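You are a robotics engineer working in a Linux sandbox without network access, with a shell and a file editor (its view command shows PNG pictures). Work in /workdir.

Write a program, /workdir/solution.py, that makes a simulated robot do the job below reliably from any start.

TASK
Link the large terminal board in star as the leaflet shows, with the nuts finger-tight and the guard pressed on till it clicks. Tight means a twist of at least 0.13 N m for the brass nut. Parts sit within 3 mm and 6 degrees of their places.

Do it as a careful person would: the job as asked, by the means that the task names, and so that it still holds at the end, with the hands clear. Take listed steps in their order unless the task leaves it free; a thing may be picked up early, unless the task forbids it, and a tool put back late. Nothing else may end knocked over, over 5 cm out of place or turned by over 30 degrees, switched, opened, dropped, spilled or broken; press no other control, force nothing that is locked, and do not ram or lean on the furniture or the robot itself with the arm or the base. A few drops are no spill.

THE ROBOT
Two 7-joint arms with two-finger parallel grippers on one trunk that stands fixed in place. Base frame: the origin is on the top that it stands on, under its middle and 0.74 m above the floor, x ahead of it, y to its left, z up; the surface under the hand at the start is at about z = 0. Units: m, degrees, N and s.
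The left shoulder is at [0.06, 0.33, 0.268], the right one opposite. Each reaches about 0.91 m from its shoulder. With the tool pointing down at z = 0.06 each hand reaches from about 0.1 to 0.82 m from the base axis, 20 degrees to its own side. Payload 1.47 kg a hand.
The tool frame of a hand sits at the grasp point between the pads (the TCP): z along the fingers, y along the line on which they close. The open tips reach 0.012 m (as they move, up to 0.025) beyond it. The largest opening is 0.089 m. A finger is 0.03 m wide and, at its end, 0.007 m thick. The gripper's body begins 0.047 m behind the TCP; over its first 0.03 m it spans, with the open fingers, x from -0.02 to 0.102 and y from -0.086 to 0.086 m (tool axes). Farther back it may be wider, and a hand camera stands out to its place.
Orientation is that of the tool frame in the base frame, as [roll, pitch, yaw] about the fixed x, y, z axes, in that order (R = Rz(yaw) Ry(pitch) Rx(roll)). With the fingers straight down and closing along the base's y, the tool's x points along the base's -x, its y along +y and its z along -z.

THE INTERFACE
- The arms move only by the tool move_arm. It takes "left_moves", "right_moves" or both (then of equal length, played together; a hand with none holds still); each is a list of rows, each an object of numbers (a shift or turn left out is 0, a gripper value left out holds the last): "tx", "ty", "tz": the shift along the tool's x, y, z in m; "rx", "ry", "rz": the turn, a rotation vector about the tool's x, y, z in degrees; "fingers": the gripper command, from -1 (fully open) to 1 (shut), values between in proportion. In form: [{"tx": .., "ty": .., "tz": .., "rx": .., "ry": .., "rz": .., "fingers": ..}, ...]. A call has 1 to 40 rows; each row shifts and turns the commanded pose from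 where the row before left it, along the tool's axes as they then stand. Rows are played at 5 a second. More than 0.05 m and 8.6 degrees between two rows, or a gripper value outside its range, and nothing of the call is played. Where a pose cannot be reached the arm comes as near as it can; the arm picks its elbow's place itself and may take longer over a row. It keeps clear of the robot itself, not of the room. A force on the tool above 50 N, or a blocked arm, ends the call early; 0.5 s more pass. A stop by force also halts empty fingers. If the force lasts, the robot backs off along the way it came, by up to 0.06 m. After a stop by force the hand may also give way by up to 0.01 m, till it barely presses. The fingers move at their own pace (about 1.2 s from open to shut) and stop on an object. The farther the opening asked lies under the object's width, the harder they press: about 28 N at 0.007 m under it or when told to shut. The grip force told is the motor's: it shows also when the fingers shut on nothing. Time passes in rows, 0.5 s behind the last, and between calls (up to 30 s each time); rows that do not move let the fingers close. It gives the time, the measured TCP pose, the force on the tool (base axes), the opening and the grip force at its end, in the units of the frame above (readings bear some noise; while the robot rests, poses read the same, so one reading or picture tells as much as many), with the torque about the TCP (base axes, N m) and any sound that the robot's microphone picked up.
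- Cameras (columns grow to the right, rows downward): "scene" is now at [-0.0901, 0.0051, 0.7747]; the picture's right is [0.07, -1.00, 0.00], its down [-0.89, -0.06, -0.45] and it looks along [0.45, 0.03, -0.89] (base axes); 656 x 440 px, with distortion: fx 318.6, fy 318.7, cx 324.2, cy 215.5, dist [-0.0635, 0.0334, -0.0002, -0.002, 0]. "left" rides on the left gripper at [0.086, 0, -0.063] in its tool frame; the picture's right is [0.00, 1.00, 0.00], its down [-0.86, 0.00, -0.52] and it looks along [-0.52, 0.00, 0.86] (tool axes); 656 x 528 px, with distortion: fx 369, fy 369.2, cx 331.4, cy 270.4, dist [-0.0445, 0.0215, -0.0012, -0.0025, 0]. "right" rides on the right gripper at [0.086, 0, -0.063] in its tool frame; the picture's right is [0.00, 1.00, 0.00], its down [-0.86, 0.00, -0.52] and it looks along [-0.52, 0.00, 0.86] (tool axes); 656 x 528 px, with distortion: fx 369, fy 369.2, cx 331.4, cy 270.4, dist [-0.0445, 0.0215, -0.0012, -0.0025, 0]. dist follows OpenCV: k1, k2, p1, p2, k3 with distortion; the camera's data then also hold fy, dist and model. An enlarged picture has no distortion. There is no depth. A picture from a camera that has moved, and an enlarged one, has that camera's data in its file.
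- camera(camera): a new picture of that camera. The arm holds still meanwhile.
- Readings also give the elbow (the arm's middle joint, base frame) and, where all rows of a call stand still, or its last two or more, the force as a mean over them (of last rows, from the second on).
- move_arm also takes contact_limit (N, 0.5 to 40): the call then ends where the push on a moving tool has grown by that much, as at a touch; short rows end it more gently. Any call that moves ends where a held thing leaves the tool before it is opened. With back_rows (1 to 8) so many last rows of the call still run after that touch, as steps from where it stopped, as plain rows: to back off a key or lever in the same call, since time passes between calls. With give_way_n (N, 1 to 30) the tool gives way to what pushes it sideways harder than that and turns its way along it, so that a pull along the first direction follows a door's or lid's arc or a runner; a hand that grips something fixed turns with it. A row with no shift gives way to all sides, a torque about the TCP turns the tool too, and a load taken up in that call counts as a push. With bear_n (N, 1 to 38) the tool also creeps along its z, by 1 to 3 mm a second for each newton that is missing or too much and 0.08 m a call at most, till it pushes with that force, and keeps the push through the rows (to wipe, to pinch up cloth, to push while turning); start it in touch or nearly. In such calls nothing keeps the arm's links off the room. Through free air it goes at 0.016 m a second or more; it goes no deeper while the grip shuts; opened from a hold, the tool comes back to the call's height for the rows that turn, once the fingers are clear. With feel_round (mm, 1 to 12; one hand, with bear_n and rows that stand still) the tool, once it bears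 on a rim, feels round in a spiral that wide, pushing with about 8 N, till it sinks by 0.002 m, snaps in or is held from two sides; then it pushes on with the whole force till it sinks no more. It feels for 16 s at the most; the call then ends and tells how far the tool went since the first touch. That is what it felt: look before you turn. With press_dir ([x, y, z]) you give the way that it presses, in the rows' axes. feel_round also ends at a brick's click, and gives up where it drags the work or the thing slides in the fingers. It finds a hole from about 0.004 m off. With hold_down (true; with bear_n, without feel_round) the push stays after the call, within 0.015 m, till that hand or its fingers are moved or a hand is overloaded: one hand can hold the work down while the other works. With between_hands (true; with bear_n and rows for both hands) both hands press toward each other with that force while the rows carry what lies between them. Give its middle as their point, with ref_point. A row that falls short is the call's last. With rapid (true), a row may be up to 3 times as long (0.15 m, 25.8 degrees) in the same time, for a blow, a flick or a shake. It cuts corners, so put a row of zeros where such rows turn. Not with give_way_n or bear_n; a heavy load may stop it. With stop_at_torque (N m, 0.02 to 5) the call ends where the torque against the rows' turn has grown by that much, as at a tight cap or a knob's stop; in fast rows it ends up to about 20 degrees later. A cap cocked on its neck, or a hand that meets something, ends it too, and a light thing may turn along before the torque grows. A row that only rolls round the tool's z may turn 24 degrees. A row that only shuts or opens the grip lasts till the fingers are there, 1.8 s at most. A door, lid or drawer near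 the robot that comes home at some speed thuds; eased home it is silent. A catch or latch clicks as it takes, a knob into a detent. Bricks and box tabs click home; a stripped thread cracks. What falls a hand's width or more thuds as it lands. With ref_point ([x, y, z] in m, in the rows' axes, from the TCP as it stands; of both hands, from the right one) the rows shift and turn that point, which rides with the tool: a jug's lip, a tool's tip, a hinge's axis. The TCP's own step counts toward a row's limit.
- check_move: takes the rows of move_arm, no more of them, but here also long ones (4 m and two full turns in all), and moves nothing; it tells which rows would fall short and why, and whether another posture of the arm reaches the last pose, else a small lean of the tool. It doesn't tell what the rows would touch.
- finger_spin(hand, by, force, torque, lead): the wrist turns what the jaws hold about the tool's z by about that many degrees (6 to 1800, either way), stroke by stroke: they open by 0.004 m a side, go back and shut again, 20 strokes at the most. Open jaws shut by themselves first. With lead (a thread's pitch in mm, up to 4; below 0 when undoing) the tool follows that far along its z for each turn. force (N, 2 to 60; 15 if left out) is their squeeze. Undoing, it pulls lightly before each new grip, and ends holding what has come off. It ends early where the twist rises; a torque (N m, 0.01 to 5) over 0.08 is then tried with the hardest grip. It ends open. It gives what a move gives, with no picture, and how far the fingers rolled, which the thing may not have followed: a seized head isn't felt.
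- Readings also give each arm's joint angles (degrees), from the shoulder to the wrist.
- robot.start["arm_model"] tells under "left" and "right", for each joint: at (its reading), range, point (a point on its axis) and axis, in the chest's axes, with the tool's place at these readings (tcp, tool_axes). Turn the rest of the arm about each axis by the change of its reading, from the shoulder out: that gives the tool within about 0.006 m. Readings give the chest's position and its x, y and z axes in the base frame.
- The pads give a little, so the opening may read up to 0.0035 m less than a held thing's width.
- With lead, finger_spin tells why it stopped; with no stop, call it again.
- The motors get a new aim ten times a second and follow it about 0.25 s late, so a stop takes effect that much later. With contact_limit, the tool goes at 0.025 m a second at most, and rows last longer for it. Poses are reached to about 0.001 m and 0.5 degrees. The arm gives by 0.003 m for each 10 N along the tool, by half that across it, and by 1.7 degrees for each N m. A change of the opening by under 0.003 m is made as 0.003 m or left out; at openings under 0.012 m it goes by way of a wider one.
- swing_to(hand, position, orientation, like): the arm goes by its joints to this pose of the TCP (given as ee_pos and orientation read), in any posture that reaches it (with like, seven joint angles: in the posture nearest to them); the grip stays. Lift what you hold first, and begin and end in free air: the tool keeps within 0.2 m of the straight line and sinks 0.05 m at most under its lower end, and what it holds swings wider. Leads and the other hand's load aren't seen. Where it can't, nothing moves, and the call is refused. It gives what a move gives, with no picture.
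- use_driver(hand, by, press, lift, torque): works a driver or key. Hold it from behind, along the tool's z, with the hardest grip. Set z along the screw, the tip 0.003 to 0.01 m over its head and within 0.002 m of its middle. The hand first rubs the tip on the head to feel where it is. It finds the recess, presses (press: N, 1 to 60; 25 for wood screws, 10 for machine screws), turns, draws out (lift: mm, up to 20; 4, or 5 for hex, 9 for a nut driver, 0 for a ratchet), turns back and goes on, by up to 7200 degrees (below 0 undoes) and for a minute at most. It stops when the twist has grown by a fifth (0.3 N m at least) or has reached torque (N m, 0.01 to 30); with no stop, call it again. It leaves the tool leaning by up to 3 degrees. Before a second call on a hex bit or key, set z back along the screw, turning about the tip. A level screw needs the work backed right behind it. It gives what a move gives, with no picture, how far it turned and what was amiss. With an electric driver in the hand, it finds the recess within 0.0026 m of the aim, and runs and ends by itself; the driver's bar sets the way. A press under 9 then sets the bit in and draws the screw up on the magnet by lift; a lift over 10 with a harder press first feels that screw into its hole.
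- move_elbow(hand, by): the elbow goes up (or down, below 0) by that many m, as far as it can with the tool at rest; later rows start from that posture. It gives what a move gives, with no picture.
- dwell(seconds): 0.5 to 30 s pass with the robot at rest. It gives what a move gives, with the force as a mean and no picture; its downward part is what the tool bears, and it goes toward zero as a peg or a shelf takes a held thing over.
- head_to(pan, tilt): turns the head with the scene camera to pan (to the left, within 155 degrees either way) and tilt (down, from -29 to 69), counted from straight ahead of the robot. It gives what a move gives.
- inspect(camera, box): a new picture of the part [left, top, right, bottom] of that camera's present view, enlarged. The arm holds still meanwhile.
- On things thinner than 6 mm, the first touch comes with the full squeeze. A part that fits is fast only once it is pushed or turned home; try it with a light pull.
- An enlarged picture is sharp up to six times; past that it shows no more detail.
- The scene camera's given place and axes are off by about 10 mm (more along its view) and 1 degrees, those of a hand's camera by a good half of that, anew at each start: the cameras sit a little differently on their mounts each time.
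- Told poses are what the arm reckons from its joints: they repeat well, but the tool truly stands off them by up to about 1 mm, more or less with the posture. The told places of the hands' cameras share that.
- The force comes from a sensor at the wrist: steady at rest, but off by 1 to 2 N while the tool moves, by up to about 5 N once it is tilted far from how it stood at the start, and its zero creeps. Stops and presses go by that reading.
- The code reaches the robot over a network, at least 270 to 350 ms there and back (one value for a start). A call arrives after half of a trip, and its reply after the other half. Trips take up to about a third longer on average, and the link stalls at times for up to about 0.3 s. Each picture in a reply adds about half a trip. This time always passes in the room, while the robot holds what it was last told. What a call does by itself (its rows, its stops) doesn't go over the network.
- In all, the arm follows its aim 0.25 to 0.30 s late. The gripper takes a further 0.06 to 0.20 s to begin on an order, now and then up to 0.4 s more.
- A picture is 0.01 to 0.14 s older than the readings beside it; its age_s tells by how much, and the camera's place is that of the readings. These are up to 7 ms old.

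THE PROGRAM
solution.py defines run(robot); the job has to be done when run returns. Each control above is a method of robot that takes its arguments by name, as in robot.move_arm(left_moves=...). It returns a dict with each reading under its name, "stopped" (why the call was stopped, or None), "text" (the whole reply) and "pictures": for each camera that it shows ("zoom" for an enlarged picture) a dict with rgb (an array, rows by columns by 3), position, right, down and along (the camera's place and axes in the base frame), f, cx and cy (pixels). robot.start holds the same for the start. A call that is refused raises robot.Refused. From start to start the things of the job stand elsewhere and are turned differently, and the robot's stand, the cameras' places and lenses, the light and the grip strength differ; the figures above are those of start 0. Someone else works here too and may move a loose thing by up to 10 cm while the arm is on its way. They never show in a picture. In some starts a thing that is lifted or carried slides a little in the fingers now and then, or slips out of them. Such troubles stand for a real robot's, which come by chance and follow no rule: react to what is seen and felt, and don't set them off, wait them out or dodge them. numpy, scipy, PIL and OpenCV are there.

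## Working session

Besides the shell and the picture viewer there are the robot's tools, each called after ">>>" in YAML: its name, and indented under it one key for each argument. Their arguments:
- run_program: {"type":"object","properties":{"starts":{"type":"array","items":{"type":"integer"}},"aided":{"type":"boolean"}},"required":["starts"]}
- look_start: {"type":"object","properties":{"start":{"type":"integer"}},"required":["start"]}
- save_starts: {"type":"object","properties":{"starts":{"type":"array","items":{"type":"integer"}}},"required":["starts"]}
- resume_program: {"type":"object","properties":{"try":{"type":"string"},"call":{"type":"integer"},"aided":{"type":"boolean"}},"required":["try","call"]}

Start 0 reads:
time: 0.0
left_ee_pos: [0.3805, 0.0924, 0.3561]
left_orientation: [180.0, 0.0, -180.0]
left_wrist_force: [0.0, 0.0, 0.0]
left_ft_torque: [0.0, 0.0, 0.0]
left_grip_width: 0.0888
left_gripper_force: 0.1
left_joint angles: [48.2, -15.4, -9.8, 111.7, -2.6, 83.6, -141.0]
left_elbow: [0.0481, 0.357, 0.564]
right_ee_pos: [0.3624, -0.147, 0.3371]
right_orientation: [-180.0, 0.1, -179.8]
right_wrist_force: [0.0, 0.0, 0.0]
right_ft_torque: [0.0, 0.0, 0.0]
right_grip_width: 0.0888
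right_gripper_force: 0.0
right_joint angles: [60.0, -26.8, -22.3, 122.4, -10.0, 82.7, -139.0]
right_elbow: [0.0328, -0.417, 0.5511]
chest position: [-0.0, 0.0, 0.2679]
chest axes: [[1.0, 0.0, 0.0], [0.0, 1.0, 0.0], [0.0, 0.0, 1.0]]
head pan, tilt: [4.2, 63.0]
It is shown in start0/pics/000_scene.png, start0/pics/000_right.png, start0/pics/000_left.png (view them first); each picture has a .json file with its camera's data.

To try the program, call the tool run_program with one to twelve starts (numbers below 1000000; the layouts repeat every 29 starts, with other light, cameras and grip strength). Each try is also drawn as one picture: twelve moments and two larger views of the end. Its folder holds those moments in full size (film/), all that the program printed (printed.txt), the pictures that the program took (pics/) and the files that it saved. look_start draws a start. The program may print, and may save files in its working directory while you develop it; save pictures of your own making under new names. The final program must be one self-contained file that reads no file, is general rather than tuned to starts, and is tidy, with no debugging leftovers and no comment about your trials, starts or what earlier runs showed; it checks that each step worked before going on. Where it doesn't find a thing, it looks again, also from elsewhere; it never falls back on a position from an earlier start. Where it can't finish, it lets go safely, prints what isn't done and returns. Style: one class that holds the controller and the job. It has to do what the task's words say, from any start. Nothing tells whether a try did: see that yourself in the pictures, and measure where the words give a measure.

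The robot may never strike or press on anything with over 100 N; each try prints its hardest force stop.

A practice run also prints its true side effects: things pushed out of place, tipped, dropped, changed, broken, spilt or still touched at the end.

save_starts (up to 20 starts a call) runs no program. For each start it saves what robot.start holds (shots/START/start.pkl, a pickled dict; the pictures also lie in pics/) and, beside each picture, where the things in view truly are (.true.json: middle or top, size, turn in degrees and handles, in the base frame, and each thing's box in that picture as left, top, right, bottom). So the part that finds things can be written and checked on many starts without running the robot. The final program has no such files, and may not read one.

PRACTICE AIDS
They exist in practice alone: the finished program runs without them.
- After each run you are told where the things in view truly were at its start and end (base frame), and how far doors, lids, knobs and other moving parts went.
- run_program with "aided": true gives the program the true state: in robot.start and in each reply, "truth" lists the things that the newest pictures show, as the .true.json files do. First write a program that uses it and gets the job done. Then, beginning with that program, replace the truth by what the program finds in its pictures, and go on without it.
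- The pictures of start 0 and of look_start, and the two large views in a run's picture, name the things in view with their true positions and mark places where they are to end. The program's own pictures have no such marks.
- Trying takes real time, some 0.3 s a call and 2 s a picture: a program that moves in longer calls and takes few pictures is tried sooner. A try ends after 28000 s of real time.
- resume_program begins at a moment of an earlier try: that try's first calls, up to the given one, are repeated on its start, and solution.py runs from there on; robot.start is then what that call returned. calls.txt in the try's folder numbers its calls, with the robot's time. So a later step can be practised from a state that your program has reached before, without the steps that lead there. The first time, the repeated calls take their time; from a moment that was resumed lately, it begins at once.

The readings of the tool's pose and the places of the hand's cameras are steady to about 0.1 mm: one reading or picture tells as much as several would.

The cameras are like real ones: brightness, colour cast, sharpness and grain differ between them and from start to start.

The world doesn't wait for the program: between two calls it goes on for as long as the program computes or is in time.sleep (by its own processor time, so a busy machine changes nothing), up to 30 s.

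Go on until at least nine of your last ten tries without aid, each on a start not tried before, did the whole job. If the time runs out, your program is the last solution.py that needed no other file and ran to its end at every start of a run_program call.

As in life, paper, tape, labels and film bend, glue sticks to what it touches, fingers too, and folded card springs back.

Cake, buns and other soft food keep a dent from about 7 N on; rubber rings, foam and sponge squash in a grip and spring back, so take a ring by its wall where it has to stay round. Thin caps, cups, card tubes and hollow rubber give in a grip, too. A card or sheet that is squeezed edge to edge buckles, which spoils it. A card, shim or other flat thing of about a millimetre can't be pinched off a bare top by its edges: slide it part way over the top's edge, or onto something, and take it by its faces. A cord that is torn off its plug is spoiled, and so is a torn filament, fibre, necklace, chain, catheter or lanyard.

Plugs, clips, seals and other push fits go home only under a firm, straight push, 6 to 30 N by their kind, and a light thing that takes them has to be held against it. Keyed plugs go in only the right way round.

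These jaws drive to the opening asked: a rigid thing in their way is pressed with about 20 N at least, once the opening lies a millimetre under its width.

```bash
cd /workdir; ls -laR . | head -60; cat start0/pics/*.json; nproc; free -g; python3 -c "import cv2, scipy, numpy; print(cv2.__version__, scipy.__version__, numpy.__version__)"
```

```text
.:
total 16
drwxr-xr-x  4 agent agent 4096 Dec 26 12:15 .
drwxr-xr-x 22 root  root  4096 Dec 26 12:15 ..
drwxr-xr-x  2 agent agent 4096 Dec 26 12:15 pics
drwxr-xr-x  3 agent agent 4096 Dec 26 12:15 start0

./pics:
total 8
drwxr-xr-x 2 agent agent 4096 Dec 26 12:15 .
drwxr-xr-x 4 agent agent 4096 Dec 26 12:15 ..

./start0:
total 12
drwxr-xr-x 3 agent agent 4096 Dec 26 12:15 .
drwxr-xr-x 4 agent agent 4096 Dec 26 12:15 ..
drwxr-xr-x 2 agent agent 4096 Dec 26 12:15 pics

./start0/pics:
total 1444
drwxr-xr-x 2 agent agent   4096 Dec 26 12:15 .
drwxr-xr-x 3 agent agent   4096 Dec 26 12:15 ..
-rw-r--r-- 1 agent agent    274 Jan  1  1970 000_left.json
-rw-r--r-- 1 agent agent 515866 Jan  1  1970 000_left.png
-rw-r--r-- 1 agent agent    275 Jan  1  1970 000_right.json
-rw-r--r-- 1 agent agent 529445 Jan  1  1970 000_right.png
-rw-r--r-- 1 agent agent    277 Jan  1  1970 000_scene.json
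-rw-r--r-- 1 agent agent 407835 Jan  1  1970 000_scene.png
{"position": [0.2948, 0.0923, 0.4196], "right": [0.0005, 1.0, 0.0012], "down": [0.8553, -0.001, 0.5182], "along": [0.5182, 0.0008, -0.8553], "f": 369.0, "cx": 331.4, "cy": 270.4, "fy": 369.2, "dist": [-0.0445, 0.0215, -0.0012, -0.0025, 0], "model": "radial", "age_s": 0.049}{"position": [0.2755, -0.148, 0.4011], "right": [-0.0018, 1.0, 0.0007], "down": [0.8544, 0.0012, 0.5195], "along": [0.5195, 0.0015, -0.8545], "f": 369.0, "cx": 331.4, "cy": 270.4, "fy": 369.2, "dist": [-0.0445, 0.0215, -0.0012, -0.0025, 0], "model": "radial", "age_s": 0.048}{"position": [-0.0901, 0.0051, 0.7747], "right": [0.0727, -0.9974, 0.0], "down": [-0.8885, -0.0648, -0.4544], "along": [0.4531, 0.033, -0.8908], "f": 318.6, "cx": 324.2, "cy": 215.5, "fy": 318.7, "dist": [-0.0635, 0.0334, -0.0002, -0.002, 0], "model": "radial", "age_s": 0.052}2
               total        used        free      shared  buff/cache   available
Mem:               3           0           3           0           0           3
Swap:              0           0           0
4.12.0 1.16.1 2.3.5
```

View /workdir/start0/pics/000_scene.png

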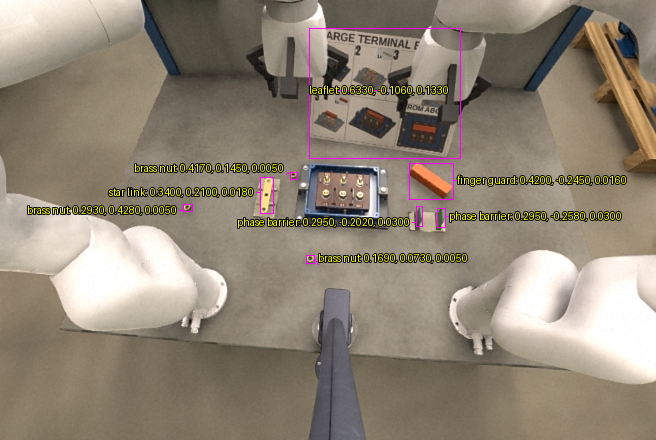

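View /workdir/start0/pics/000_right.png

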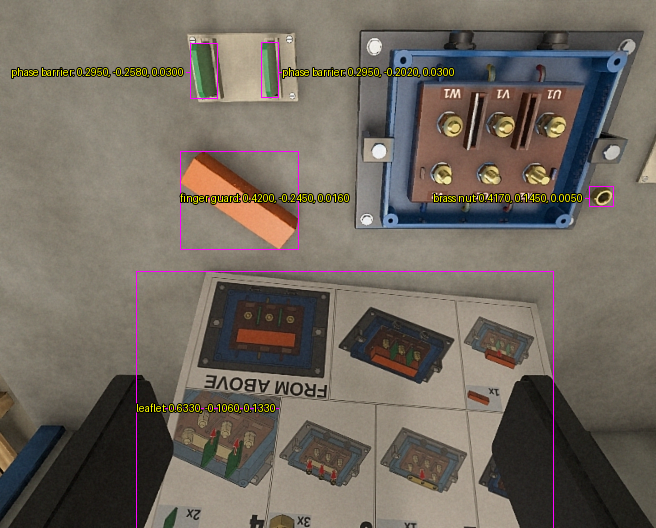

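View /workdir/start0/pics/000_left.png

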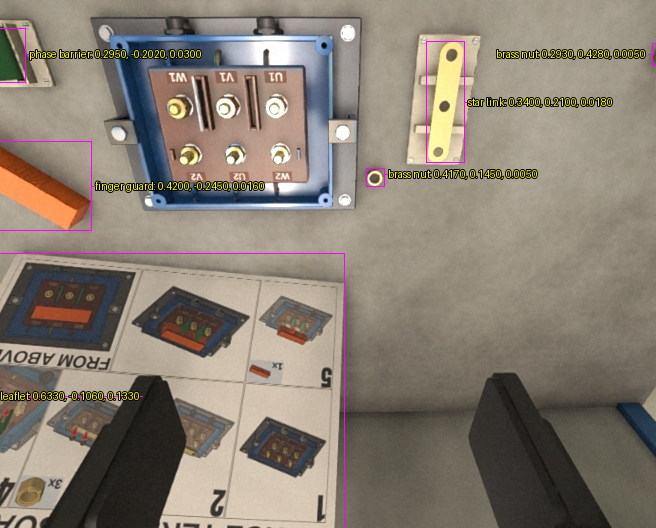

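>>> save_starts:
  starts: [0,1,2,3,4,5,6,7,8,9,10,11,12,13,14,15,16,17,18,19]

```text
shots/0: start.pkl, pics/000_scene.true.json, pics/000_right.true.json, pics/000_left.true.json
shots/1: start.pkl, pics/000_scene.true.json, pics/000_right.true.json, pics/000_left.true.json
shots/2: start.pkl, pics/000_scene.true.json, pics/000_right.true.json, pics/000_left.true.json
shots/3: start.pkl, pics/000_scene.true.json, pics/000_right.true.json, pics/000_left.true.json
shots/4: start.pkl, pics/000_scene.true.json, pics/000_right.true.json, pics/000_left.true.json
shots/5: start.pkl, pics/000_scene.true.json, pics/000_right.true.json, pics/000_left.true.json
shots/6: start.pkl, pics/000_scene.true.json, pics/000_right.true.json, pics/000_left.true.json
shots/7: start.pkl, pics/000_scene.true.json, pics/000_right.true.json, pics/000_left.true.json
shots/8: start.pkl, pics/000_scene.true.json, pics/000_right.true.json, pics/000_left.true.json
shots/9: start.pkl, pics/000_scene.true.json, pics/000_right.true.json, pics/000_left.true.json
shots/10: start.pkl, pics/000_scene.true.json, pics/000_right.true.json, pics/000_left.true.json
shots/11: start.pkl, pics/000_scene.true.json, pics/000_right.true.json, pics/000_left.true.json
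shots/12: start.pkl, pics/000_scene.true.json, pics/000_right.true.json, pics/000_left.true.json
shots/13: start.pkl, pics/000_scene.true.json, pics/000_right.true.json, pics/000_left.true.json
shots/14: start.pkl, pics/000_scene.true.json, pics/000_right.true.json, pics/000_left.true.json
shots/15: start.pkl, pics/000_scene.true.json, pics/000_right.true.json, pics/000_left.true.json
shots/16: start.pkl, pics/000_scene.true.json, pics/000_right.true.json, pics/000_left.true.json
shots/17: start.pkl, pics/000_scene.true.json, pics/000_right.true.json, pics/000_left.true.json
shots/18: start.pkl, pics/000_scene.true.json, pics/000_right.true.json, pics/000_left.true.json
shots/19: start.pkl, pics/000_scene.true.json, pics/000_right.true.json, pics/000_left.true.json
```

>>> look_start:
  start: 1

```text
time: 0.0
left_ee_pos: [0.4315, 0.1678, 0.2789]
left_orientation: [180.0, 0.0, -180.0]
left_wrist_force: [0.0, 0.0, 0.0]
left_ft_torque: [0.0, 0.0, 0.0]
left_grip_width: 0.0888
left_gripper_force: 0.0
left_joint angles: [39.3, -14.4, -14.2, 123.1, -3.7, 71.0, -153.2]
left_elbow: [0.05, 0.3551, 0.564]
right_ee_pos: [0.4295, -0.2474, 0.2901]
right_orientation: [-180.0, 0.0, -180.0]
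right_wrist_force: [0.0, 0.0, 0.0]
right_ft_torque: [0.0, 0.0, 0.0]
right_grip_width: 0.0888
right_gripper_force: 0.0
right_joint angles: [90.3, -45.8, -56.4, 123.4, -36.7, 87.0, -133.8]
right_elbow: [0.1049, -0.5188, 0.493]
chest position: [-0.0, 0.0, 0.268]
chest axes: [[1.0, 0.0, 0.0], [0.0, 1.0, 0.0], [0.0, 0.0, 1.0]]
head pan, tilt: [0.2, 60.1]
pictures: runs/002_start1/pics/000_scene.png, runs/002_start1/pics/000_right.png, runs/002_start1/pics/000_left.png
```

>>> save_starts:
  starts: [20,21,22,23,24,25,26,27,28,29,30,31,32,33,34,35,36,37,38,39]

```text
shots/20: start.pkl, pics/000_scene.true.json, pics/000_right.true.json, pics/000_left.true.json
shots/21: start.pkl, pics/000_scene.true.json, pics/000_right.true.json, pics/000_left.true.json
shots/22: start.pkl, pics/000_scene.true.json, pics/000_right.true.json, pics/000_left.true.json
shots/23: start.pkl, pics/000_scene.true.json, pics/000_right.true.json, pics/000_left.true.json
shots/24: start.pkl, pics/000_scene.true.json, pics/000_right.true.json, pics/000_left.true.json
shots/25: start.pkl, pics/000_scene.true.json, pics/000_right.true.json, pics/000_left.true.json
shots/26: start.pkl, pics/000_scene.true.json, pics/000_right.true.json, pics/000_left.true.json
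shots/27: start.pkl, pics/000_scene.true.json, pics/000_right.true.json, pics/000_left.true.json
shots/28: start.pkl, pics/000_scene.true.json, pics/000_right.true.json, pics/000_left.true.json
shots/29: start.pkl, pics/000_scene.true.json, pics/000_right.true.json, pics/000_left.true.json
shots/30: start.pkl, pics/000_scene.true.json, pics/000_right.true.json, pics/000_left.true.json
shots/31: start.pkl, pics/000_scene.true.json, pics/000_right.true.json, pics/000_left.true.json
shots/32: start.pkl, pics/000_scene.true.json, pics/000_right.true.json, pics/000_left.true.json
shots/33: start.pkl, pics/000_scene.true.json, pics/000_right.true.json, pics/000_left.true.json
shots/34: start.pkl, pics/000_scene.true.json, pics/000_right.true.json, pics/000_left.true.json
shots/35: start.pkl, pics/000_scene.true.json, pics/000_right.true.json, pics/000_left.true.json
shots/36: start.pkl, pics/000_scene.true.json, pics/000_right.true.json, pics/000_left.true.json
shots/37: start.pkl, pics/000_scene.true.json, pics/000_right.true.json, pics/000_left.true.json
shots/38: start.pkl, pics/000_scene.true.json, pics/000_right.true.json, pics/000_left.true.json
shots/39: start.pkl, pics/000_scene.true.json, pics/000_right.true.json, pics/000_left.true.json
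```

```bash
cd /workdir; ls -R shots/0 runs; cat shots/0/pics/*.true.json; python3 -c "
import pickle
d=pickle.load(open('shots/0/start.pkl','rb'))
for k,v in d.items():
    if k=='pictures':
        for c,p in v.items(): print(c,{a:(b if a!='rgb' else b.shape) for a,b in p.items()})
    else: print(k,repr(v))
"
```

```text
runs:
002_start1

runs/002_start1:
pics

runs/002_start1/pics:
000_left.json
000_left.png
000_right.json
000_right.png
000_scene.json
000_scene.png

shots/0:
pics
start.pkl

shots/0/pics:
000_left.json
000_left.png
000_left.true.json
000_right.json
000_right.png
000_right.true.json
000_scene.json
000_scene.png
000_scene.true.json
{"time_s": 0.0, "things": [{"name": "star link", "centre": [0.34, 0.21, 0.018], "size": [0.112, 0.022, 0.003], "yaw": 0.0, "tilt": 0, "foot_top_z": [0.016, 0.019], "box": [426, 41, 464, 162]}, {"name": "phase barrier", "centre": [0.295, -0.202, 0.03], "size": [0.004, 0.04, 0.048], "yaw": -90.0, "tilt": 0, "foot_top_z": [0.006, 0.054], "box": [-10, 28, 25, 82]}, {"name": "phase barrier", "centre": [0.295, -0.258, 0.03], "size": [0.004, 0.04, 0.048], "yaw": -90.0, "tilt": 0, "foot_top_z": [0.006, 0.054]}, {"name": "brass nut", "centre": [0.169, 0.073, 0.005], "size": [0.02, 0.017, 0.01], "yaw": -92.0, "tilt": 0, "foot_top_z": [0.0, 0.01]}, {"name": "brass nut", "centre": [0.417, 0.145, 0.005], "size": [0.02, 0.017, 0.01], "yaw": 162.0, "tilt": 0, "foot_top_z": [0.0, 0.01], "box": [366, 168, 384, 186]}, {"name": "brass nut", "centre": [0.293, 0.428, 0.005], "size": [0.02, 0.017, 0.01], "yaw": 112.0, "tilt": 0, "foot_top_z": [0.0, 0.01], "box": [652, 43, 667, 65]}, {"name": "finger guard", "centre": [0.42, -0.245, 0.016], "size": [0.121, 0.031, 0.031], "yaw": 51.0, "tilt": 0, "foot_top_z": [0.0, 0.031], "box": [-9, 141, 91, 230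]}, {"name": "leaflet", "centre": [0.633, -0.106, 0.133], "size": [0.42, 0.193, 0.265], "yaw": -97.0, "tilt": 0, "foot_top_z": [0.0, 0.265], "box": [-9, 253, 344, 543]}]}{"time_s": 0.0, "things": [{"name": "star link", "centre": [0.34, 0.21, 0.018], "size": [0.112, 0.022, 0.003], "yaw": 0.0, "tilt": 0, "foot_top_z": [0.016, 0.019]}, {"name": "phase barrier", "centre": [0.295, -0.202, 0.03], "size": [0.004, 0.04, 0.048], "yaw": -90.0, "tilt": 0, "foot_top_z": [0.006, 0.054], "box": [261, 42, 278, 97]}, {"name": "phase barrier", "centre": [0.295, -0.258, 0.03], "size": [0.004, 0.04, 0.048], "yaw": -90.0, "tilt": 0, "foot_top_z": [0.006, 0.054], "box": [190, 43, 217, 98]}, {"name": "brass nut", "centre": [0.169, 0.073, 0.005], "size": [0.02, 0.017, 0.01], "yaw": -92.0, "tilt": 0, "foot_top_z": [0.0, 0.01]}, {"name": "brass nut", "centre": [0.417, 0.145, 0.005], "size": [0.02, 0.017, 0.01], "yaw": 162.0, "tilt": 0, "foot_top_z": [0.0, 0.01], "box": [589, 186, 613, 206]}, {"name": "brass nut", "centre": [0.293, 0.428, 0.005], "size": [0.02, 0.017, 0.01], "yaw": 112.0, "tilt": 0, "foot_top_z": [0.0, 0.01]}, {"name": "finger guard", "centre": [0.42, -0.245, 0.016], "size": [0.121, 0.031, 0.031], "yaw": 51.0, "tilt": 0, "foot_top_z": [0.0, 0.031], "box": [180, 151, 298, 249]}, {"name": "leaflet", "centre": [0.633, -0.106, 0.133], "size": [0.42, 0.193, 0.265], "yaw": -97.0, "tilt": 0, "foot_top_z": [0.0, 0.265], "box": [136, 271, 553, 542]}]}{"time_s": 0.0, "things": [{"name": "star link", "centre": [0.34, 0.21, 0.018], "size": [0.112, 0.022, 0.003], "yaw": 0.0, "tilt": 0, "foot_top_z": [0.016, 0.019], "box": [260, 177, 273, 213]}, {"name": "phase barrier", "centre": [0.295, -0.202, 0.03], "size": [0.004, 0.04, 0.048], "yaw": -90.0, "tilt": 0, "foot_top_z": [0.006, 0.054], "box":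 [416, 206, 422, 226]}, {"name": "phase barrier", "centre": [0.295, -0.258, 0.03], "size": [0.004, 0.04, 0.048], "yaw": -90.0, "tilt": 0, "foot_top_z": [0.006, 0.054], "box": [437, 208, 445, 227]}, {"name": "brass nut", "centre": [0.169, 0.073, 0.005], "size": [0.02, 0.017, 0.01], "yaw": -92.0, "tilt": 0, "foot_top_z": [0.0, 0.01], "box": [306, 255, 314, 263]}, {"name": "brass nut", "centre": [0.417, 0.145, 0.005], "size": [0.02, 0.017, 0.01], "yaw": 162.0, "tilt": 0, "foot_top_z": [0.0, 0.01], "box": [290, 172, 297, 179]}, {"name": "brass nut", "centre": [0.293, 0.428, 0.005], "size": [0.02, 0.017, 0.01], "yaw": 112.0, "tilt": 0, "foot_top_z": [0.0, 0.01], "box": [183, 204, 192, 211]}, {"name": "finger guard", "centre": [0.42, -0.245, 0.016], "size": [0.121, 0.031, 0.031], "yaw": 51.0, "tilt": 0, "foot_top_z": [0.0, 0.031], "box": [409, 163, 453, 199]}, {"name": "leaflet", "centre": [0.633, -0.106, 0.133], "size": [0.42, 0.193, 0.265], "yaw": -97.0, "tilt": 0, "foot_top_z": [0.0, 0.265], "box": [309, 28, 460, 158]}]}stopped None
text 'time: 0.0\nleft_ee_pos: [0.3805, 0.0924, 0.3561]\nleft_orientation: [180.0, 0.0, -180.0]\nleft_wrist_force: [0.0, 0.0, 0.0]\nleft_ft_torque: [0.0, 0.0, 0.0]\nleft_grip_width: 0.0888\nleft_gripper_force: 0.1\nleft_joint angles: [48.2, -15.4, -9.8, 111.7, -2.6, 83.6, -141.0]\nleft_elbow: [0.0481, 0.357, 0.564]\nright_ee_pos: [0.3624, -0.147, 0.3371]\nright_orientation: [-180.0, 0.1, -179.8]\nright_wrist_force: [0.0, 0.0, 0.0]\nright_ft_torque: [0.0, 0.0, 0.0]\nright_grip_width: 0.0888\nright_gripper_force: 0.0\nright_joint angles: [60.0, -26.8, -22.3, 122.4, -10.0, 82.7, -139.0]\nright_elbow: [0.0328, -0.417, 0.5511]\nchest position: [-0.0, 0.0, 0.2679]\nchest axes: [[1.0, 0.0, 0.0], [0.0, 1.0, 0.0], [0.0, 0.0, 1.0]]\nhead pan, tilt: [4.2, 63.0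]'
time 0.0
left_ee_pos [0.3805, 0.0924, 0.3561]
left_orientation [180.0, 0.0, -180.0]
left_wrist_force [0.0, 0.0, 0.0]
left_ft_torque [0.0, 0.0, 0.0]
left_grip_width 0.0888
left_gripper_force 0.1
left_joint angles [48.2, -15.4, -9.8, 111.7, -2.6, 83.6, -141.0]
left_elbow [0.0481, 0.357, 0.564]
right_ee_pos [0.3624, -0.147, 0.3371]
right_orientation [-180.0, 0.1, -179.8]
right_wrist_force [0.0, 0.0, 0.0]
right_ft_torque [0.0, 0.0, 0.0]
right_grip_width 0.0888
right_gripper_force 0.0
right_joint angles [60.0, -26.8, -22.3, 122.4, -10.0, 82.7, -139.0]
right_elbow [0.0328, -0.417, 0.5511]
chest position [-0.0, 0.0, 0.2679]
chest axes [[1.0, 0.0, 0.0], [0.0, 1.0, 0.0], [0.0, 0.0, 1.0]]
head pan, tilt [4.2, 63.0]
scene {'position': array([-0.0901,  0.0051,  0.7747]), 'right': array([ 0.0727, -0.9974,  0.    ]), 'down': array([-0.8885, -0.0648, -0.4544]), 'along': array([ 0.4531,  0.033 , -0.8908]), 'f': 318.6, 'cx': 324.2, 'cy': 215.5, 'fy': 318.7, 'dist': array([-0.0635,  0.0334, -0.0002, -0.002 ,  0.    ]), 'model': 'radial', 'age_s': 0.052, 'rgb': (440, 656, 3)}
right {'position': array([ 0.2755, -0.148 ,  0.4011]), 'right': array([-1.8e-03,  1.0e+00,  7.0e-04]), 'down': array([0.8544, 0.0012, 0.5195]), 'along': array([ 0.5195,  0.0015, -0.8545]), 'f': 369.0, 'cx': 331.4, 'cy': 270.4, 'fy': 369.2, 'dist': array([-0.0445,  0.0215, -0.0012, -0.0025,  0.    ]), 'model': 'radial', 'age_s': 0.048, 'rgb': (528, 656, 3)}
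left {'position': array([0.2948, 0.0923, 0.4196]), 'right': array([5.0e-04, 1.0e+00, 1.2e-03]), 'down': array([ 0.8553, -0.001 ,  0.5182]), 'along': array([ 5.182e-01,  8.000e-04, -8.553e-01]), 'f': 369.0, 'cx': 331.4, 'cy': 270.4, 'fy': 369.2, 'dist': array([-0.0445,  0.0215, -0.0012, -0.0025,  0.    ]), 'model': 'radial', 'age_s': 0.049, 'rgb': (528, 656, 3)}
arm_model {'left': {'at': [48.16, -15.43, -9.83, 111.65, -2.64, 83.58, -140.99], 'range': [[-175.0, 175.0], [-116.0, 118.0], [-175.0, 175.0], [-3.0, 181.0], [-175.0, 175.0], [-95.0, 178.0], [-175.0, 175.0]], 'point': [[0.06, 0.33, 0.0], [0.06, 0.33, 0.0], [0.008, 0.3881, 0.2825], [0.0479, 0.3569, 0.2962], [0.3215, 0.1401, 0.3348], [0.3215, 0.1401, 0.3348], [0.3806, 0.0924, 0.2378]], 'axis': [[0.0, 0.0, -1.0], [0.7451, 0.667, 0.0], [0.1775, -0.1983, -0.9639], [0.6244, 0.7798, -0.0454], [-0.7725, 0.625, 0.112], [0.629, 0.7774, 0.0003], [-0.0001, -0.0003, 1.0]], 'slides': [False, False, False, False, False, False, False], 'tcp': [0.3806, 0.0924, 0.088], 'tool_axes': [[-1.0, -0.0005, -0.0001], [-0.0005, 1.0, 0.0003], [0.0001, 0.0003, -1.0]]}, 'right': {'at': [60.0, -26.8, -22.32, 122.44, -10.0, 82.67, -139.0], 'range': [[-175.0, 175.0], [-116.0, 118.0], [-175.0, 175.0], [-3.0, 181.0], [-175.0, 175.0], [-95.0, 178.0], [-175.0, 175.0]], 'point': [[0.06, -0.33, 0.0], [0.06, -0.33, 0.0], [-0.006, -0.4444, 0.2616], [0.0329, -0.4168, 0.2835], [0.3048, -0.197, 0.3158], [0.3048, -0.197, 0.3158], [0.3622, -0.147, 0.2188]], 'axis': [[0.0, 0.0, 1.0], [-0.8661, 0.4999, 0.0], [-0.2254, -0.3905, 0.8926], [-0.6316, 0.7561, 0.1712], [0.7469, 0.6527, -0.1268], [-0.6581, 0.7529, -0.001], [0.0013, -0.0002, -1.0]], 'slides': [False, False, False, False, False, False, False], 'tcp': [0.3624, -0.147, 0.069], 'tool_axes': [[-1.0, -0.0028, -0.0013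], [-0.0028, 1.0, -0.0003], [0.0013, -0.0002, -1.0]]}}
```

```bash
cd /workdir; mkdir -p tmp; cat > tmp/ov.py <<'E'
import json,pickle,numpy as np,cv2
for s in range(40):
    t=json.load(open(f'shots/{s}/pics/000_scene.true.json'))['things']
    d=pickle.load(open(f'shots/{s}/start.pkl','rb'))
    print(s, d['left_ee_pos'],d['right_ee_pos'],d['head pan, tilt'],d['chest position'], d['left_elbow'])
    for x in t: print('    ',x['name'],x['centre'],x['size'],x['yaw'],x['tilt'], 'box' in x)
for k in range(4):
    ims=[cv2.imread(f'shots/{s}/pics/000_scene.png') for s in range(k*9,k*9+9)]
    ims=[cv2.resize(i,(656,440)) for i in ims]
    cv2.imwrite(f'tmp/ov{k}.png',np.vstack([np.hstack(ims[i*3:i*3+3]) for i in range(3)]))
E
python3 tmp/ov.py | head -150
```

```text
0 [0.3805, 0.0924, 0.3561] [0.3624, -0.147, 0.3371] [4.2, 63.0] [-0.0, 0.0, 0.2679] [0.0481, 0.357, 0.564]
     star link [0.34, 0.21, 0.018] [0.112, 0.022, 0.003] 0.0 0 True
     phase barrier [0.295, -0.202, 0.03] [0.004, 0.04, 0.048] -90.0 0 True
     phase barrier [0.295, -0.258, 0.03] [0.004, 0.04, 0.048] -90.0 0 True
     brass nut [0.169, 0.073, 0.005] [0.02, 0.017, 0.01] -92.0 0 True
     brass nut [0.417, 0.145, 0.005] [0.02, 0.017, 0.01] 162.0 0 True
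     brass nut [0.293, 0.428, 0.005] [0.02, 0.017, 0.01] 112.0 0 True
     finger guard [0.42, -0.245, 0.016] [0.121, 0.031, 0.031] 51.0 0 True
     leaflet [0.633, -0.106, 0.133] [0.42, 0.193, 0.265] -97.0 0 True
1 [0.4315, 0.1678, 0.2789] [0.4295, -0.2474, 0.2901] [0.2, 60.1] [-0.0, 0.0, 0.268] [0.05, 0.3551, 0.564]
     star link [0.34, 0.21, 0.018] [0.112, 0.022, 0.003] 0.0 0 True
     phase barrier [0.295, -0.202, 0.03] [0.004, 0.04, 0.048] -90.0 0 True
     phase barrier [0.295, -0.258, 0.03] [0.004, 0.04, 0.048] -90.0 0 True
     brass nut [0.328, 0.378, 0.005] [0.02, 0.017, 0.01] -171.0 0 True
     brass nut [0.154, 0.057, 0.005] [0.02, 0.017, 0.01] 142.0 0 True
     brass nut [0.489, 0.15, 0.005] [0.02, 0.017, 0.01] -111.0 0 True
     finger guard [0.219, -0.117, 0.016] [0.121, 0.031, 0.031] -82.0 0 True
     leaflet [0.686, -0.025, 0.133] [0.42, 0.193, 0.265] -100.0 0 True
2 [0.4627, -0.0112, 0.2876] [0.1986, -0.7056, 0.3712] [-17.3, 64.6] [-0.0001, 0.0001, 0.2679] [0.1421, 0.271, 0.5481]
     star link [0.24, 0.11, 0.018] [0.112, 0.022, 0.003] 0.0 0 True
     phase barrier [0.195, -0.302, 0.03] [0.004, 0.04, 0.048] -90.0 0 True
     phase barrier [0.195, -0.358, 0.03] [0.004, 0.04, 0.048] -90.0 0 True
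     brass nut [0.062, -0.057, 0.005] [0.02, 0.017, 0.01] 81.0 0 True
     brass nut [0.174, 0.051, 0.005] [0.02, 0.017, 0.01] 59.0 0 True
     brass nut [0.429, -0.019, 0.005] [0.02, 0.017, 0.01] 13.0 0 True
     finger guard [0.376, -0.329, 0.016] [0.121, 0.031, 0.031] -10.0 0 True
     leaflet [0.567, -0.147, 0.133] [0.42, 0.193, 0.265] -88.0 0 True
3 [0.462, 0.0241, 0.339] [0.134, -0.7235, 0.3457] [-8.1, 64.1] [0.0001, -0.0, 0.2679] [0.1251, 0.2849, 0.5551]
     star link [0.29, 0.11, 0.018] [0.112, 0.022, 0.003] 0.0 0 True
     phase barrier [0.245, -0.302, 0.03] [0.004, 0.04, 0.048] -90.0 0 True
     phase barrier [0.245, -0.358, 0.03] [0.004, 0.04, 0.048] -90.0 0 True
     brass nut [0.265, 0.196, 0.005] [0.02, 0.017, 0.01] 107.0 0 True
     brass nut [0.341, 0.301, 0.005] [0.02, 0.017, 0.01] 31.0 0 True
     brass nut [0.214, 0.162, 0.005] [0.02, 0.017, 0.01] 124.0 0 True
     finger guard [0.225, -0.445, 0.016] [0.121, 0.031, 0.031] -13.0 0 False
     leaflet [0.568, -0.02, 0.133] [0.42, 0.193, 0.265] -73.0 0 True
4 [0.4621, 0.0141, 0.3499] [0.4188, -0.4172, 0.2916] [-4.1, 60.0] [0.0001, 0.0001, 0.268] [0.132, 0.2811, 0.5528]
     star link [0.34, 0.11, 0.018] [0.112, 0.022, 0.003] 0.0 0 True
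     phase barrier [0.295, -0.302, 0.03] [0.004, 0.04, 0.048] -90.0 0 True
     phase barrier [0.295, -0.358, 0.03] [0.004, 0.04, 0.048] -90.0 0 True
     brass nut [0.371, 0.182, 0.005] [0.02, 0.017, 0.01] 174.0 0 True
     brass nut [0.241, -0.031, 0.005] [0.02, 0.017, 0.01] -27.0 0 True
     brass nut [0.489, -0.022, 0.005] [0.02, 0.017, 0.01] -68.0 0 True
     finger guard [0.393, -0.305, 0.016] [0.121, 0.031, 0.031] 55.0 0 True
     leaflet [0.667, -0.051, 0.133] [0.42, 0.193, 0.265] -92.0 0 True
5 [0.3464, 0.1826, 0.3629] [0.3798, -0.0953, 0.3426] [-3.8, 66.0] [0.0, 0.0, 0.2679] [0.0222, 0.4499, 0.5381]
     star link [0.34, 0.21, 0.018] [0.112, 0.022, 0.003] 0.0 0 True
     phase barrier [0.295, -0.202, 0.03] [0.004, 0.04, 0.048] -90.0 0 True
     phase barrier [0.295, -0.258, 0.03] [0.004, 0.04, 0.048] -90.0 0 True
     brass nut [0.228, 0.2, 0.005] [0.02, 0.017, 0.01] 95.0 0 True
     brass nut [0.278, 0.306, 0.005] [0.02, 0.017, 0.01] -11.0 0 True
     brass nut [0.185, 0.109, 0.005] [0.02, 0.017, 0.01] 152.0 0 True
     finger guard [0.133, -0.112, 0.016] [0.121, 0.031, 0.031] 174.0 0 True
     leaflet [0.675, -0.022, 0.133] [0.42, 0.193, 0.265] -107.0 0 True
6 [0.3907, 0.0324, 0.3233] [0.4711, -0.4456, 0.3216] [-17.0, 64.9] [0.0002, 0.0, 0.2681] [0.0691, 0.3141, 0.5648]
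     star link [0.24, 0.11, 0.018] [0.112, 0.022, 0.003] 0.0 0 True
     phase barrier [0.195, -0.302, 0.03] [0.004, 0.04, 0.048] -90.0 0 True
     phase barrier [0.195, -0.358, 0.03] [0.004, 0.04, 0.048] -90.0 0 True
     brass nut [0.188, 0.05, 0.005] [0.02, 0.017, 0.01] -31.0 0 True
     brass nut [0.42, -0.011, 0.005] [0.02, 0.017, 0.01] -6.0 0 True
     brass nut [0.082, 0.058, 0.005] [0.02, 0.017, 0.01] 110.0 0 True
     finger guard [0.425, -0.249, 0.016] [0.121, 0.031, 0.031] 56.0 0 True
     leaflet [0.601, -0.041, 0.133] [0.42, 0.193, 0.265] -94.0 0 True
7 [0.382, 0.0856, 0.34] [0.4086, -0.2172, 0.2836] [-10.6, 60.6] [-0.0001, 0.0, 0.2683] [0.05, 0.3531, 0.5651]
     star link [0.34, 0.16, 0.018] [0.112, 0.022, 0.003] 0.0 0 True
     phase barrier [0.295, -0.252, 0.03] [0.004, 0.04, 0.048] -90.0 0 True
     phase barrier [0.295, -0.308, 0.03] [0.004, 0.04, 0.048] -90.0 0 True
     brass nut [0.365, 0.326, 0.005] [0.02, 0.017, 0.01] -147.0 0 True
     brass nut [0.412, 0.383, 0.005] [0.02, 0.017, 0.01] 9.0 0 True
     brass nut [0.332, 0.103, 0.005] [0.02, 0.017, 0.01] -103.0 0 True
     finger guard [0.322, -0.386, 0.016] [0.121, 0.031, 0.031] 153.0 0 True
     leaflet [0.621, 0.065, 0.133] [0.42, 0.193, 0.265] -79.0 0 True
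8 [0.4518, 0.0988, 0.2774] [0.5502, -0.3301, 0.2783] [0.0, 62.4] [0.0, -0.0002, 0.2678] [0.0848, 0.3131, 0.5639]
     star link [0.34, 0.162, 0.018] [0.112, 0.022, 0.003] 1.0 0 True
     phase barrier [0.295, -0.252, 0.03] [0.004, 0.04, 0.048] -90.0 0 True
     phase barrier [0.295, -0.308, 0.03] [0.004, 0.04, 0.048] -90.0 0 True
     brass nut [0.233, 0.039, 0.005] [0.02, 0.017, 0.01] 88.0 0 True
     brass nut [0.344, 0.287, 0.005] [0.02, 0.017, 0.01] -90.0 0 True
     brass nut [0.202, -0.038, 0.005] [0.02, 0.017, 0.01] 117.0 0 True
     finger guard [0.176, -0.279, 0.016] [0.121, 0.031, 0.031] -175.0 0 True
     leaflet [0.699, -0.029, 0.133] [0.42, 0.193, 0.265] -90.0 0 True
9 [0.3741, 0.1171, 0.3693] [0.4081, -0.2188, 0.2706] [-0.2, 71.3] [0.0001, -0.0, 0.268] [0.0491, 0.388, 0.5601]
     star link [0.19, 0.21, 0.018] [0.112, 0.022, 0.003] 0.0 0 True
     phase barrier [0.145, -0.202, 0.03] [0.004, 0.04, 0.048] -90.0 0 True
     phase barrier [0.145, -0.258, 0.03] [0.004, 0.04, 0.048] -90.0 0 True
     brass nut [0.294, 0.277, 0.005] [0.02, 0.017, 0.01] -85.0 0 True
     brass nut [0.322, 0.164, 0.005] [0.02, 0.017, 0.01] 100.0 0 True
     brass nut [0.204, 0.318, 0.005] [0.02, 0.017, 0.01] 70.0 0 True
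     finger guard [0.039, -0.151, 0.016] [0.121, 0.031, 0.031] -152.0 0 True
     leaflet [0.508, 0.113, 0.133] [0.42, 0.193, 0.265] -89.0 0 True
10 [0.3874, 0.2528, 0.3368] [0.4427, -0.1348, 0.2926] [2.0, 64.0] [0.0, -0.0001, 0.2679] [0.0262, 0.4711, 0.5278]
     star link [0.29, 0.21, 0.018] [0.112, 0.022, 0.003] 0.0 0 True
     phase barrier [0.245, -0.202, 0.03] [0.004, 0.04, 0.048] -90.0 0 True
     phase barrier [0.245, -0.258, 0.03] [0.004, 0.04, 0.048] -90.0 0 True
     brass nut [0.385, 0.193, 0.005] [0.02, 0.017, 0.01] -134.0 0 True
     brass nut [0.203, 0.234, 0.005] [0.02, 0.017, 0.01] 72.0 0 True
     brass nut [0.317, 0.158, 0.005] [0.02, 0.017, 0.01] -78.0 0 True
     finger guard [0.131, -0.021, 0.016] [0.121, 0.031, 0.031] -146.0 0 True
     leaflet [0.546, 0.137, 0.133] [0.42, 0.193, 0.265] -89.0 0 True
11 [0.3745, 0.1143, 0.329] [0.404, -0.2255, 0.3061] [7.4, 60.4] [-0.0001, -0.0002, 0.268] [0.049, 0.3899, 0.559]
     star link [0.29, 0.16, 0.018] [0.112, 0.022, 0.003] 0.0 0 True
     phase barrier [0.245, -0.252, 0.03] [0.004, 0.04, 0.048] -90.0 0 True
     phase barrier [0.245, -0.308, 0.03] [0.004, 0.04, 0.048] -90.0 0 True
     brass nut [0.139, -0.015, 0.005] [0.02, 0.017, 0.01] -87.0 0 True
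     brass nut [0.14, 0.108, 0.005] [0.02, 0.017, 0.01] -10.0 0 True
     brass nut [0.348, 0.343, 0.005] [0.02, 0.017, 0.01] 104.0 0 True
     finger guard [0.446, -0.043, 0.016] [0.121, 0.031, 0.031] -76.0 0 True
     leaflet [0.661, -0.063, 0.133] [0.42, 0.193, 0.265] -97.0 0 True
12 [0.3864, 0.0635, 0.304] [0.3607, -0.2894, 0.3565] [-7.2, 63.6] [-0.0, 0.0001, 0.268] [0.056, 0.3338, 0.5659]
     star link [0.29, 0.16, 0.018] [0.112, 0.022, 0.003] 0.0 0 True
     phase barrier [0.245, -0.252, 0.03] [0.004, 0.04, 0.048] -90.0 0 True
     phase barrier [0.245, -0.308, 0.03] [0.004, 0.04, 0.048] -90.0 0 True
     brass nut [0.17, -0.119, 0.005] [0.02, 0.017, 0.01] -112.0 0 True
     brass nut [0.302, 0.113, 0.005] [0.02, 0.017, 0.01] -120.0 0 True
     brass nut [0.43, 0.022, 0.005] [0.02, 0.017, 0.01] 41.0 0 True
     finger guard [0.339, -0.359, 0.016] [0.121, 0.031, 0.031] -173.0 0 True
     leaflet [0.617, -0.067, 0.133] [0.42, 0.193, 0.265] -104.0 0 True
13 [0.3586, 0.1575, 0.3436] [0.4322, -0.1656, 0.274] [7.5, 65.3] [0.0, 0.0, 0.268] [0.0192, 0.4121, 0.551]
     star link [0.19, 0.26, 0.018] [0.112, 0.022, 0.003] 0.0 0 True
     phase barrier [0.145, -0.152, 0.03] [0.004, 0.04, 0.048] -90.0 0 True
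     phase barrier [0.145, -0.208, 0.03] [0.004, 0.04, 0.048] -90.0 0 True
     brass nut [0.24, 0.184, 0.005] [0.02, 0.017, 0.01] 65.0 0 True
     brass nut [0.149, 0.184, 0.005] [0.02, 0.017, 0.01] 62.0 0 True
     finger guard [0.362, -0.178, 0.016] [0.121, 0.031, 0.031] 0.0 0 True
     leaflet [0.443, 0.096, 0.133] [0.42, 0.193, 0.265] -99.0 0 True
14 [0.3496, 0.176, 0.3573] [0.4407, -0.141, 0.2943] [3.2, 56.4] [-0.0001, 0.0001, 0.2681] [0.0228, 0.442, 0.5408]
     star link [0.34, 0.26, 0.018] [0.112, 0.022, 0.003] 0.0 0 True
     phase barrier [0.295, -0.152, 0.03] [0.004, 0.04, 0.048] -90.0 0 True
     phase barrier [0.295, -0.208, 0.03] [0.004, 0.04, 0.048] -90.0 0 True
     brass nut [0.495, 0.41, 0.005] [0.02, 0.017, 0.01] 31.0 0 True
     brass nut [0.464, 0.187, 0.005] [0.02, 0.017, 0.01] -36.0 0 True
     brass nut [0.334, 0.399, 0.005] [0.02, 0.017, 0.01] 9.0 0 True
     finger guard [0.53, 0.005, 0.016] [0.121, 0.031, 0.031] 19.0 0 True
     leaflet [0.722, 0.017, 0.133] [0.42, 0.193, 0.265] -92.0 0 True
15 [0.3887, 0.047, 0.3357] [0.4257, -0.451, 0.3422] [-12.8, 56.6] [-0.0, -0.0, 0.2681] [0.0619, 0.3209, 0.566]
     star link [0.34, 0.11, 0.018] [0.112, 0.022, 0.003] 0.0 0 True
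     phase barrier [0.295, -0.302, 0.03] [0.004, 0.04, 0.048] -90.0 0 True
     phase barrier [0.295, -0.358, 0.03] [0.004, 0.04, 0.048] -90.0 0 True
     brass nut [0.301, 0.194, 0.005] [0.02, 0.017, 0.01] 39.0 0 True
     brass nut [0.467, 0.058, 0.005] [0.02, 0.017, 0.01] 46.0 0 True
     brass nut [0.38, 0.198, 0.005] [0.02, 0.017, 0.01] 130.0 0 True
     finger guard [0.519, -0.425, 0.016] [0.121, 0.031, 0.031] -178.0 0 True
     leaflet [0.647, -0.131, 0.133] [0.42, 0.193, 0.265] -94.0 0 True
16 [0.3183, -0.0354, 0.3704] [0.3992, -0.5015, 0.2744] [-16.8, 60.4] [-0.0, 0.0, 0.268] [0.0698, 0.307, 0.565]
     star link [0.34, 0.06, 0.018] [0.112, 0.022, 0.003] 0.0 0 True
     phase barrier [0.295, -0.352, 0.03] [0.004, 0.04, 0.048] -90.0 0 True
     phase barrier [0.295, -0.408, 0.03] [0.004, 0.04, 0.048] -90.0 0 False
     brass nut [0.302, 0.114, 0.005] [0.02, 0.017, 0.01] -166.0 0 True
     brass nut [0.188, 0.09, 0.005] [0.02, 0.017, 0.01] -164.0 0 True
     brass nut [0.483, -0.117, 0.005] [0.02, 0.017, 0.01] 30.0 0 TrueTraceback (most recent call last):
  File "/workdir/tmp/ov.py", line 6, in <module>
    for x in t: print('    ',x['name'],x['centre'],x['size'],x['yaw'],x['tilt'], 'box' in x)
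                ~~~~~^^^^^^^^^^^^^^^^^^^^^^^^^^^^^^^^^^^^^^^^^^^^^^^^^^^^^^^^^^^^^^^^^^^^^^^
BrokenPipeError: [Errno 32] Broken pipe
```

View /workdir/tmp/ov0.png

```text
The path /workdir/tmp/ov0.png does not exist. Please provide a valid path.
```

```bash
cd /workdir; python3 tmp/ov.py > tmp/ov.txt; python3 - <<'E'
import json,pickle
for s in range(29):
    t={}
    for c in ['scene','left','right']:
        for x in json.load(open(f'shots/{s}/pics/000_{c}.true.json'))['things']:
            t[(x['name'],tuple(x['centre']))]=x
    d=pickle.load(open(f'shots/{s}/start.pkl','rb'))
    g=lambda n:[x for k,x in t.items() if k[0]==n]
    print(s,'link',[(x['centre'][:2],x['yaw']) for x in g('star link')],'nuts',[x['centre'][:2] for x in g('brass nut')],'guard',[(x['centre'][:2],x['yaw']) for x in g('finger guard')],'leaf',[(x['centre'][:2],x['yaw']) for x in g('leaflet')], set(k[0] for k in t)-{'star link','brass nut','finger guard','leaflet','phase barrier'})
E
```

```text
0 link [([0.34, 0.21], 0.0)] nuts [[0.169, 0.073], [0.417, 0.145], [0.293, 0.428]] guard [([0.42, -0.245], 51.0)] leaf [([0.633, -0.106], -97.0)] set()
1 link [([0.34, 0.21], 0.0)] nuts [[0.328, 0.378], [0.154, 0.057], [0.489, 0.15]] guard [([0.219, -0.117], -82.0)] leaf [([0.686, -0.025], -100.0)] set()
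2 link [([0.24, 0.11], 0.0)] nuts [[0.062, -0.057], [0.174, 0.051], [0.429, -0.019]] guard [([0.376, -0.329], -10.0)] leaf [([0.567, -0.147], -88.0)] set()
3 link [([0.29, 0.11], 0.0)] nuts [[0.265, 0.196], [0.341, 0.301], [0.214, 0.162]] guard [([0.225, -0.445], -13.0)] leaf [([0.568, -0.02], -73.0)] set()
4 link [([0.34, 0.11], 0.0)] nuts [[0.371, 0.182], [0.241, -0.031], [0.489, -0.022]] guard [([0.393, -0.305], 55.0)] leaf [([0.667, -0.051], -92.0)] set()
5 link [([0.34, 0.21], 0.0)] nuts [[0.228, 0.2], [0.278, 0.306], [0.185, 0.109]] guard [([0.133, -0.112], 174.0)] leaf [([0.675, -0.022], -107.0)] set()
6 link [([0.24, 0.11], 0.0)] nuts [[0.188, 0.05], [0.42, -0.011], [0.082, 0.058]] guard [([0.425, -0.249], 56.0)] leaf [([0.601, -0.041], -94.0)] set()
7 link [([0.34, 0.16], 0.0)] nuts [[0.365, 0.326], [0.412, 0.383], [0.332, 0.103]] guard [([0.322, -0.386], 153.0)] leaf [([0.621, 0.065], -79.0)] set()
8 link [([0.34, 0.162], 1.0)] nuts [[0.233, 0.039], [0.344, 0.287], [0.202, -0.038]] guard [([0.176, -0.279], -175.0)] leaf [([0.699, -0.029], -90.0)] set()
9 link [([0.19, 0.21], 0.0)] nuts [[0.294, 0.277], [0.322, 0.164], [0.204, 0.318]] guard [([0.039, -0.151], -152.0)] leaf [([0.508, 0.113], -89.0)] set()
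10 link [([0.29, 0.21], 0.0)] nuts [[0.385, 0.193], [0.203, 0.234], [0.317, 0.158]] guard [([0.131, -0.021], -146.0)] leaf [([0.546, 0.137], -89.0)] set()
11 link [([0.29, 0.16], 0.0)] nuts [[0.139, -0.015], [0.14, 0.108], [0.348, 0.343]] guard [([0.446, -0.043], -76.0)] leaf [([0.661, -0.063], -97.0)] set()
12 link [([0.29, 0.16], 0.0)] nuts [[0.17, -0.119], [0.302, 0.113], [0.43, 0.022]] guard [([0.339, -0.359], -173.0)] leaf [([0.617, -0.067], -104.0)] set()
13 link [([0.19, 0.26], 0.0)] nuts [[0.24, 0.184], [0.149, 0.184]] guard [([0.362, -0.178], 0.0)] leaf [([0.443, 0.096], -99.0)] set()
14 link [([0.34, 0.26], 0.0)] nuts [[0.495, 0.41], [0.464, 0.187], [0.334, 0.399]] guard [([0.53, 0.005], 19.0)] leaf [([0.722, 0.017], -92.0)] set()
15 link [([0.34, 0.11], 0.0)] nuts [[0.301, 0.194], [0.467, 0.058], [0.38, 0.198]] guard [([0.519, -0.425], -178.0)] leaf [([0.647, -0.131], -94.0)] set()
16 link [([0.34, 0.06], 0.0)] nuts [[0.302, 0.114], [0.188, 0.09], [0.483, -0.117]] guard [([0.452, -0.361], -167.0)] leaf [] set()
17 link [([0.34, 0.26], 0.0)] nuts [[0.183, 0.055], [0.252, 0.249], [0.388, 0.323]] guard [([0.41, -0.152], 45.0)] leaf [([0.595, -0.061], -90.0)] set()
18 link [([0.34, 0.11], 0.0)] nuts [[0.427, 0.217], [0.208, -0.022], [0.486, 0.036]] guard [([0.472, -0.396], -99.0)] leaf [([0.665, -0.047], -97.0)] set()
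19 link [([0.34, 0.21], 0.0)] nuts [[0.437, 0.18], [0.45, 0.279], [0.228, 0.036]] guard [([0.104, -0.053], 64.0)] leaf [([0.679, -0.094], -83.0)] set()
20 link [([0.24, 0.16], 0.0)] nuts [[0.354, 0.139], [0.281, 0.212], [0.209, 0.114]] guard [([0.344, -0.334], 157.0)] leaf [([0.528, -0.006], -86.0)] set()
21 link [([0.24, 0.11], 0.0)] nuts [[0.128, 0.01], [0.355, 0.165], [0.262, 0.065]] guard [([0.388, -0.322], 31.0)] leaf [([0.591, -0.167], -81.0)] set()
22 link [([0.34, 0.06], 0.0)] nuts [[0.263, 0.128], [0.346, 0.112], [0.174, -0.07]] guard [([0.357, -0.52], -6.0)] leaf [([0.641, -0.084], -74.0)] set()
23 link [([0.29, 0.16], 0.0)] nuts [[0.533, 0.055], [0.488, 0.064], [0.297, 0.291]] guard [([0.145, -0.175], -60.0)] leaf [] set()
24 link [([0.24, 0.16], 0.0)] nuts [[0.374, 0.092], [0.251, 0.268], [0.154, 0.117]] guard [([0.081, -0.115], 140.0)] leaf [([0.58, 0.02], -106.0)] set()
25 link [([0.34, 0.21], 0.0)] nuts [[0.208, 0.212], [0.145, 0.263], [0.485, 0.283]] guard [([0.144, -0.09], -17.0)] leaf [] set()
26 link [([0.34, 0.21], 0.0)] nuts [[0.194, 0.213], [0.221, 0.062], [0.538, 0.051]] guard [([0.41, -0.288], -137.0)] leaf [([0.702, 0.082], -89.0)] set()
27 link [([0.29, 0.16], 0.0)] nuts [[0.43, 0.124], [0.217, 0.258]] guard [([0.296, -0.195], -177.0)] leaf [([0.629, 0.036], -104.0)] set()
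28 link [([0.19, 0.21], 0.0)] nuts [[0.269, 0.141], [0.195, 0.143], [0.232, 0.264]] guard [([0.297, -0.279], -154.0)] leaf [([0.547, 0.081], -86.0)] set()
```

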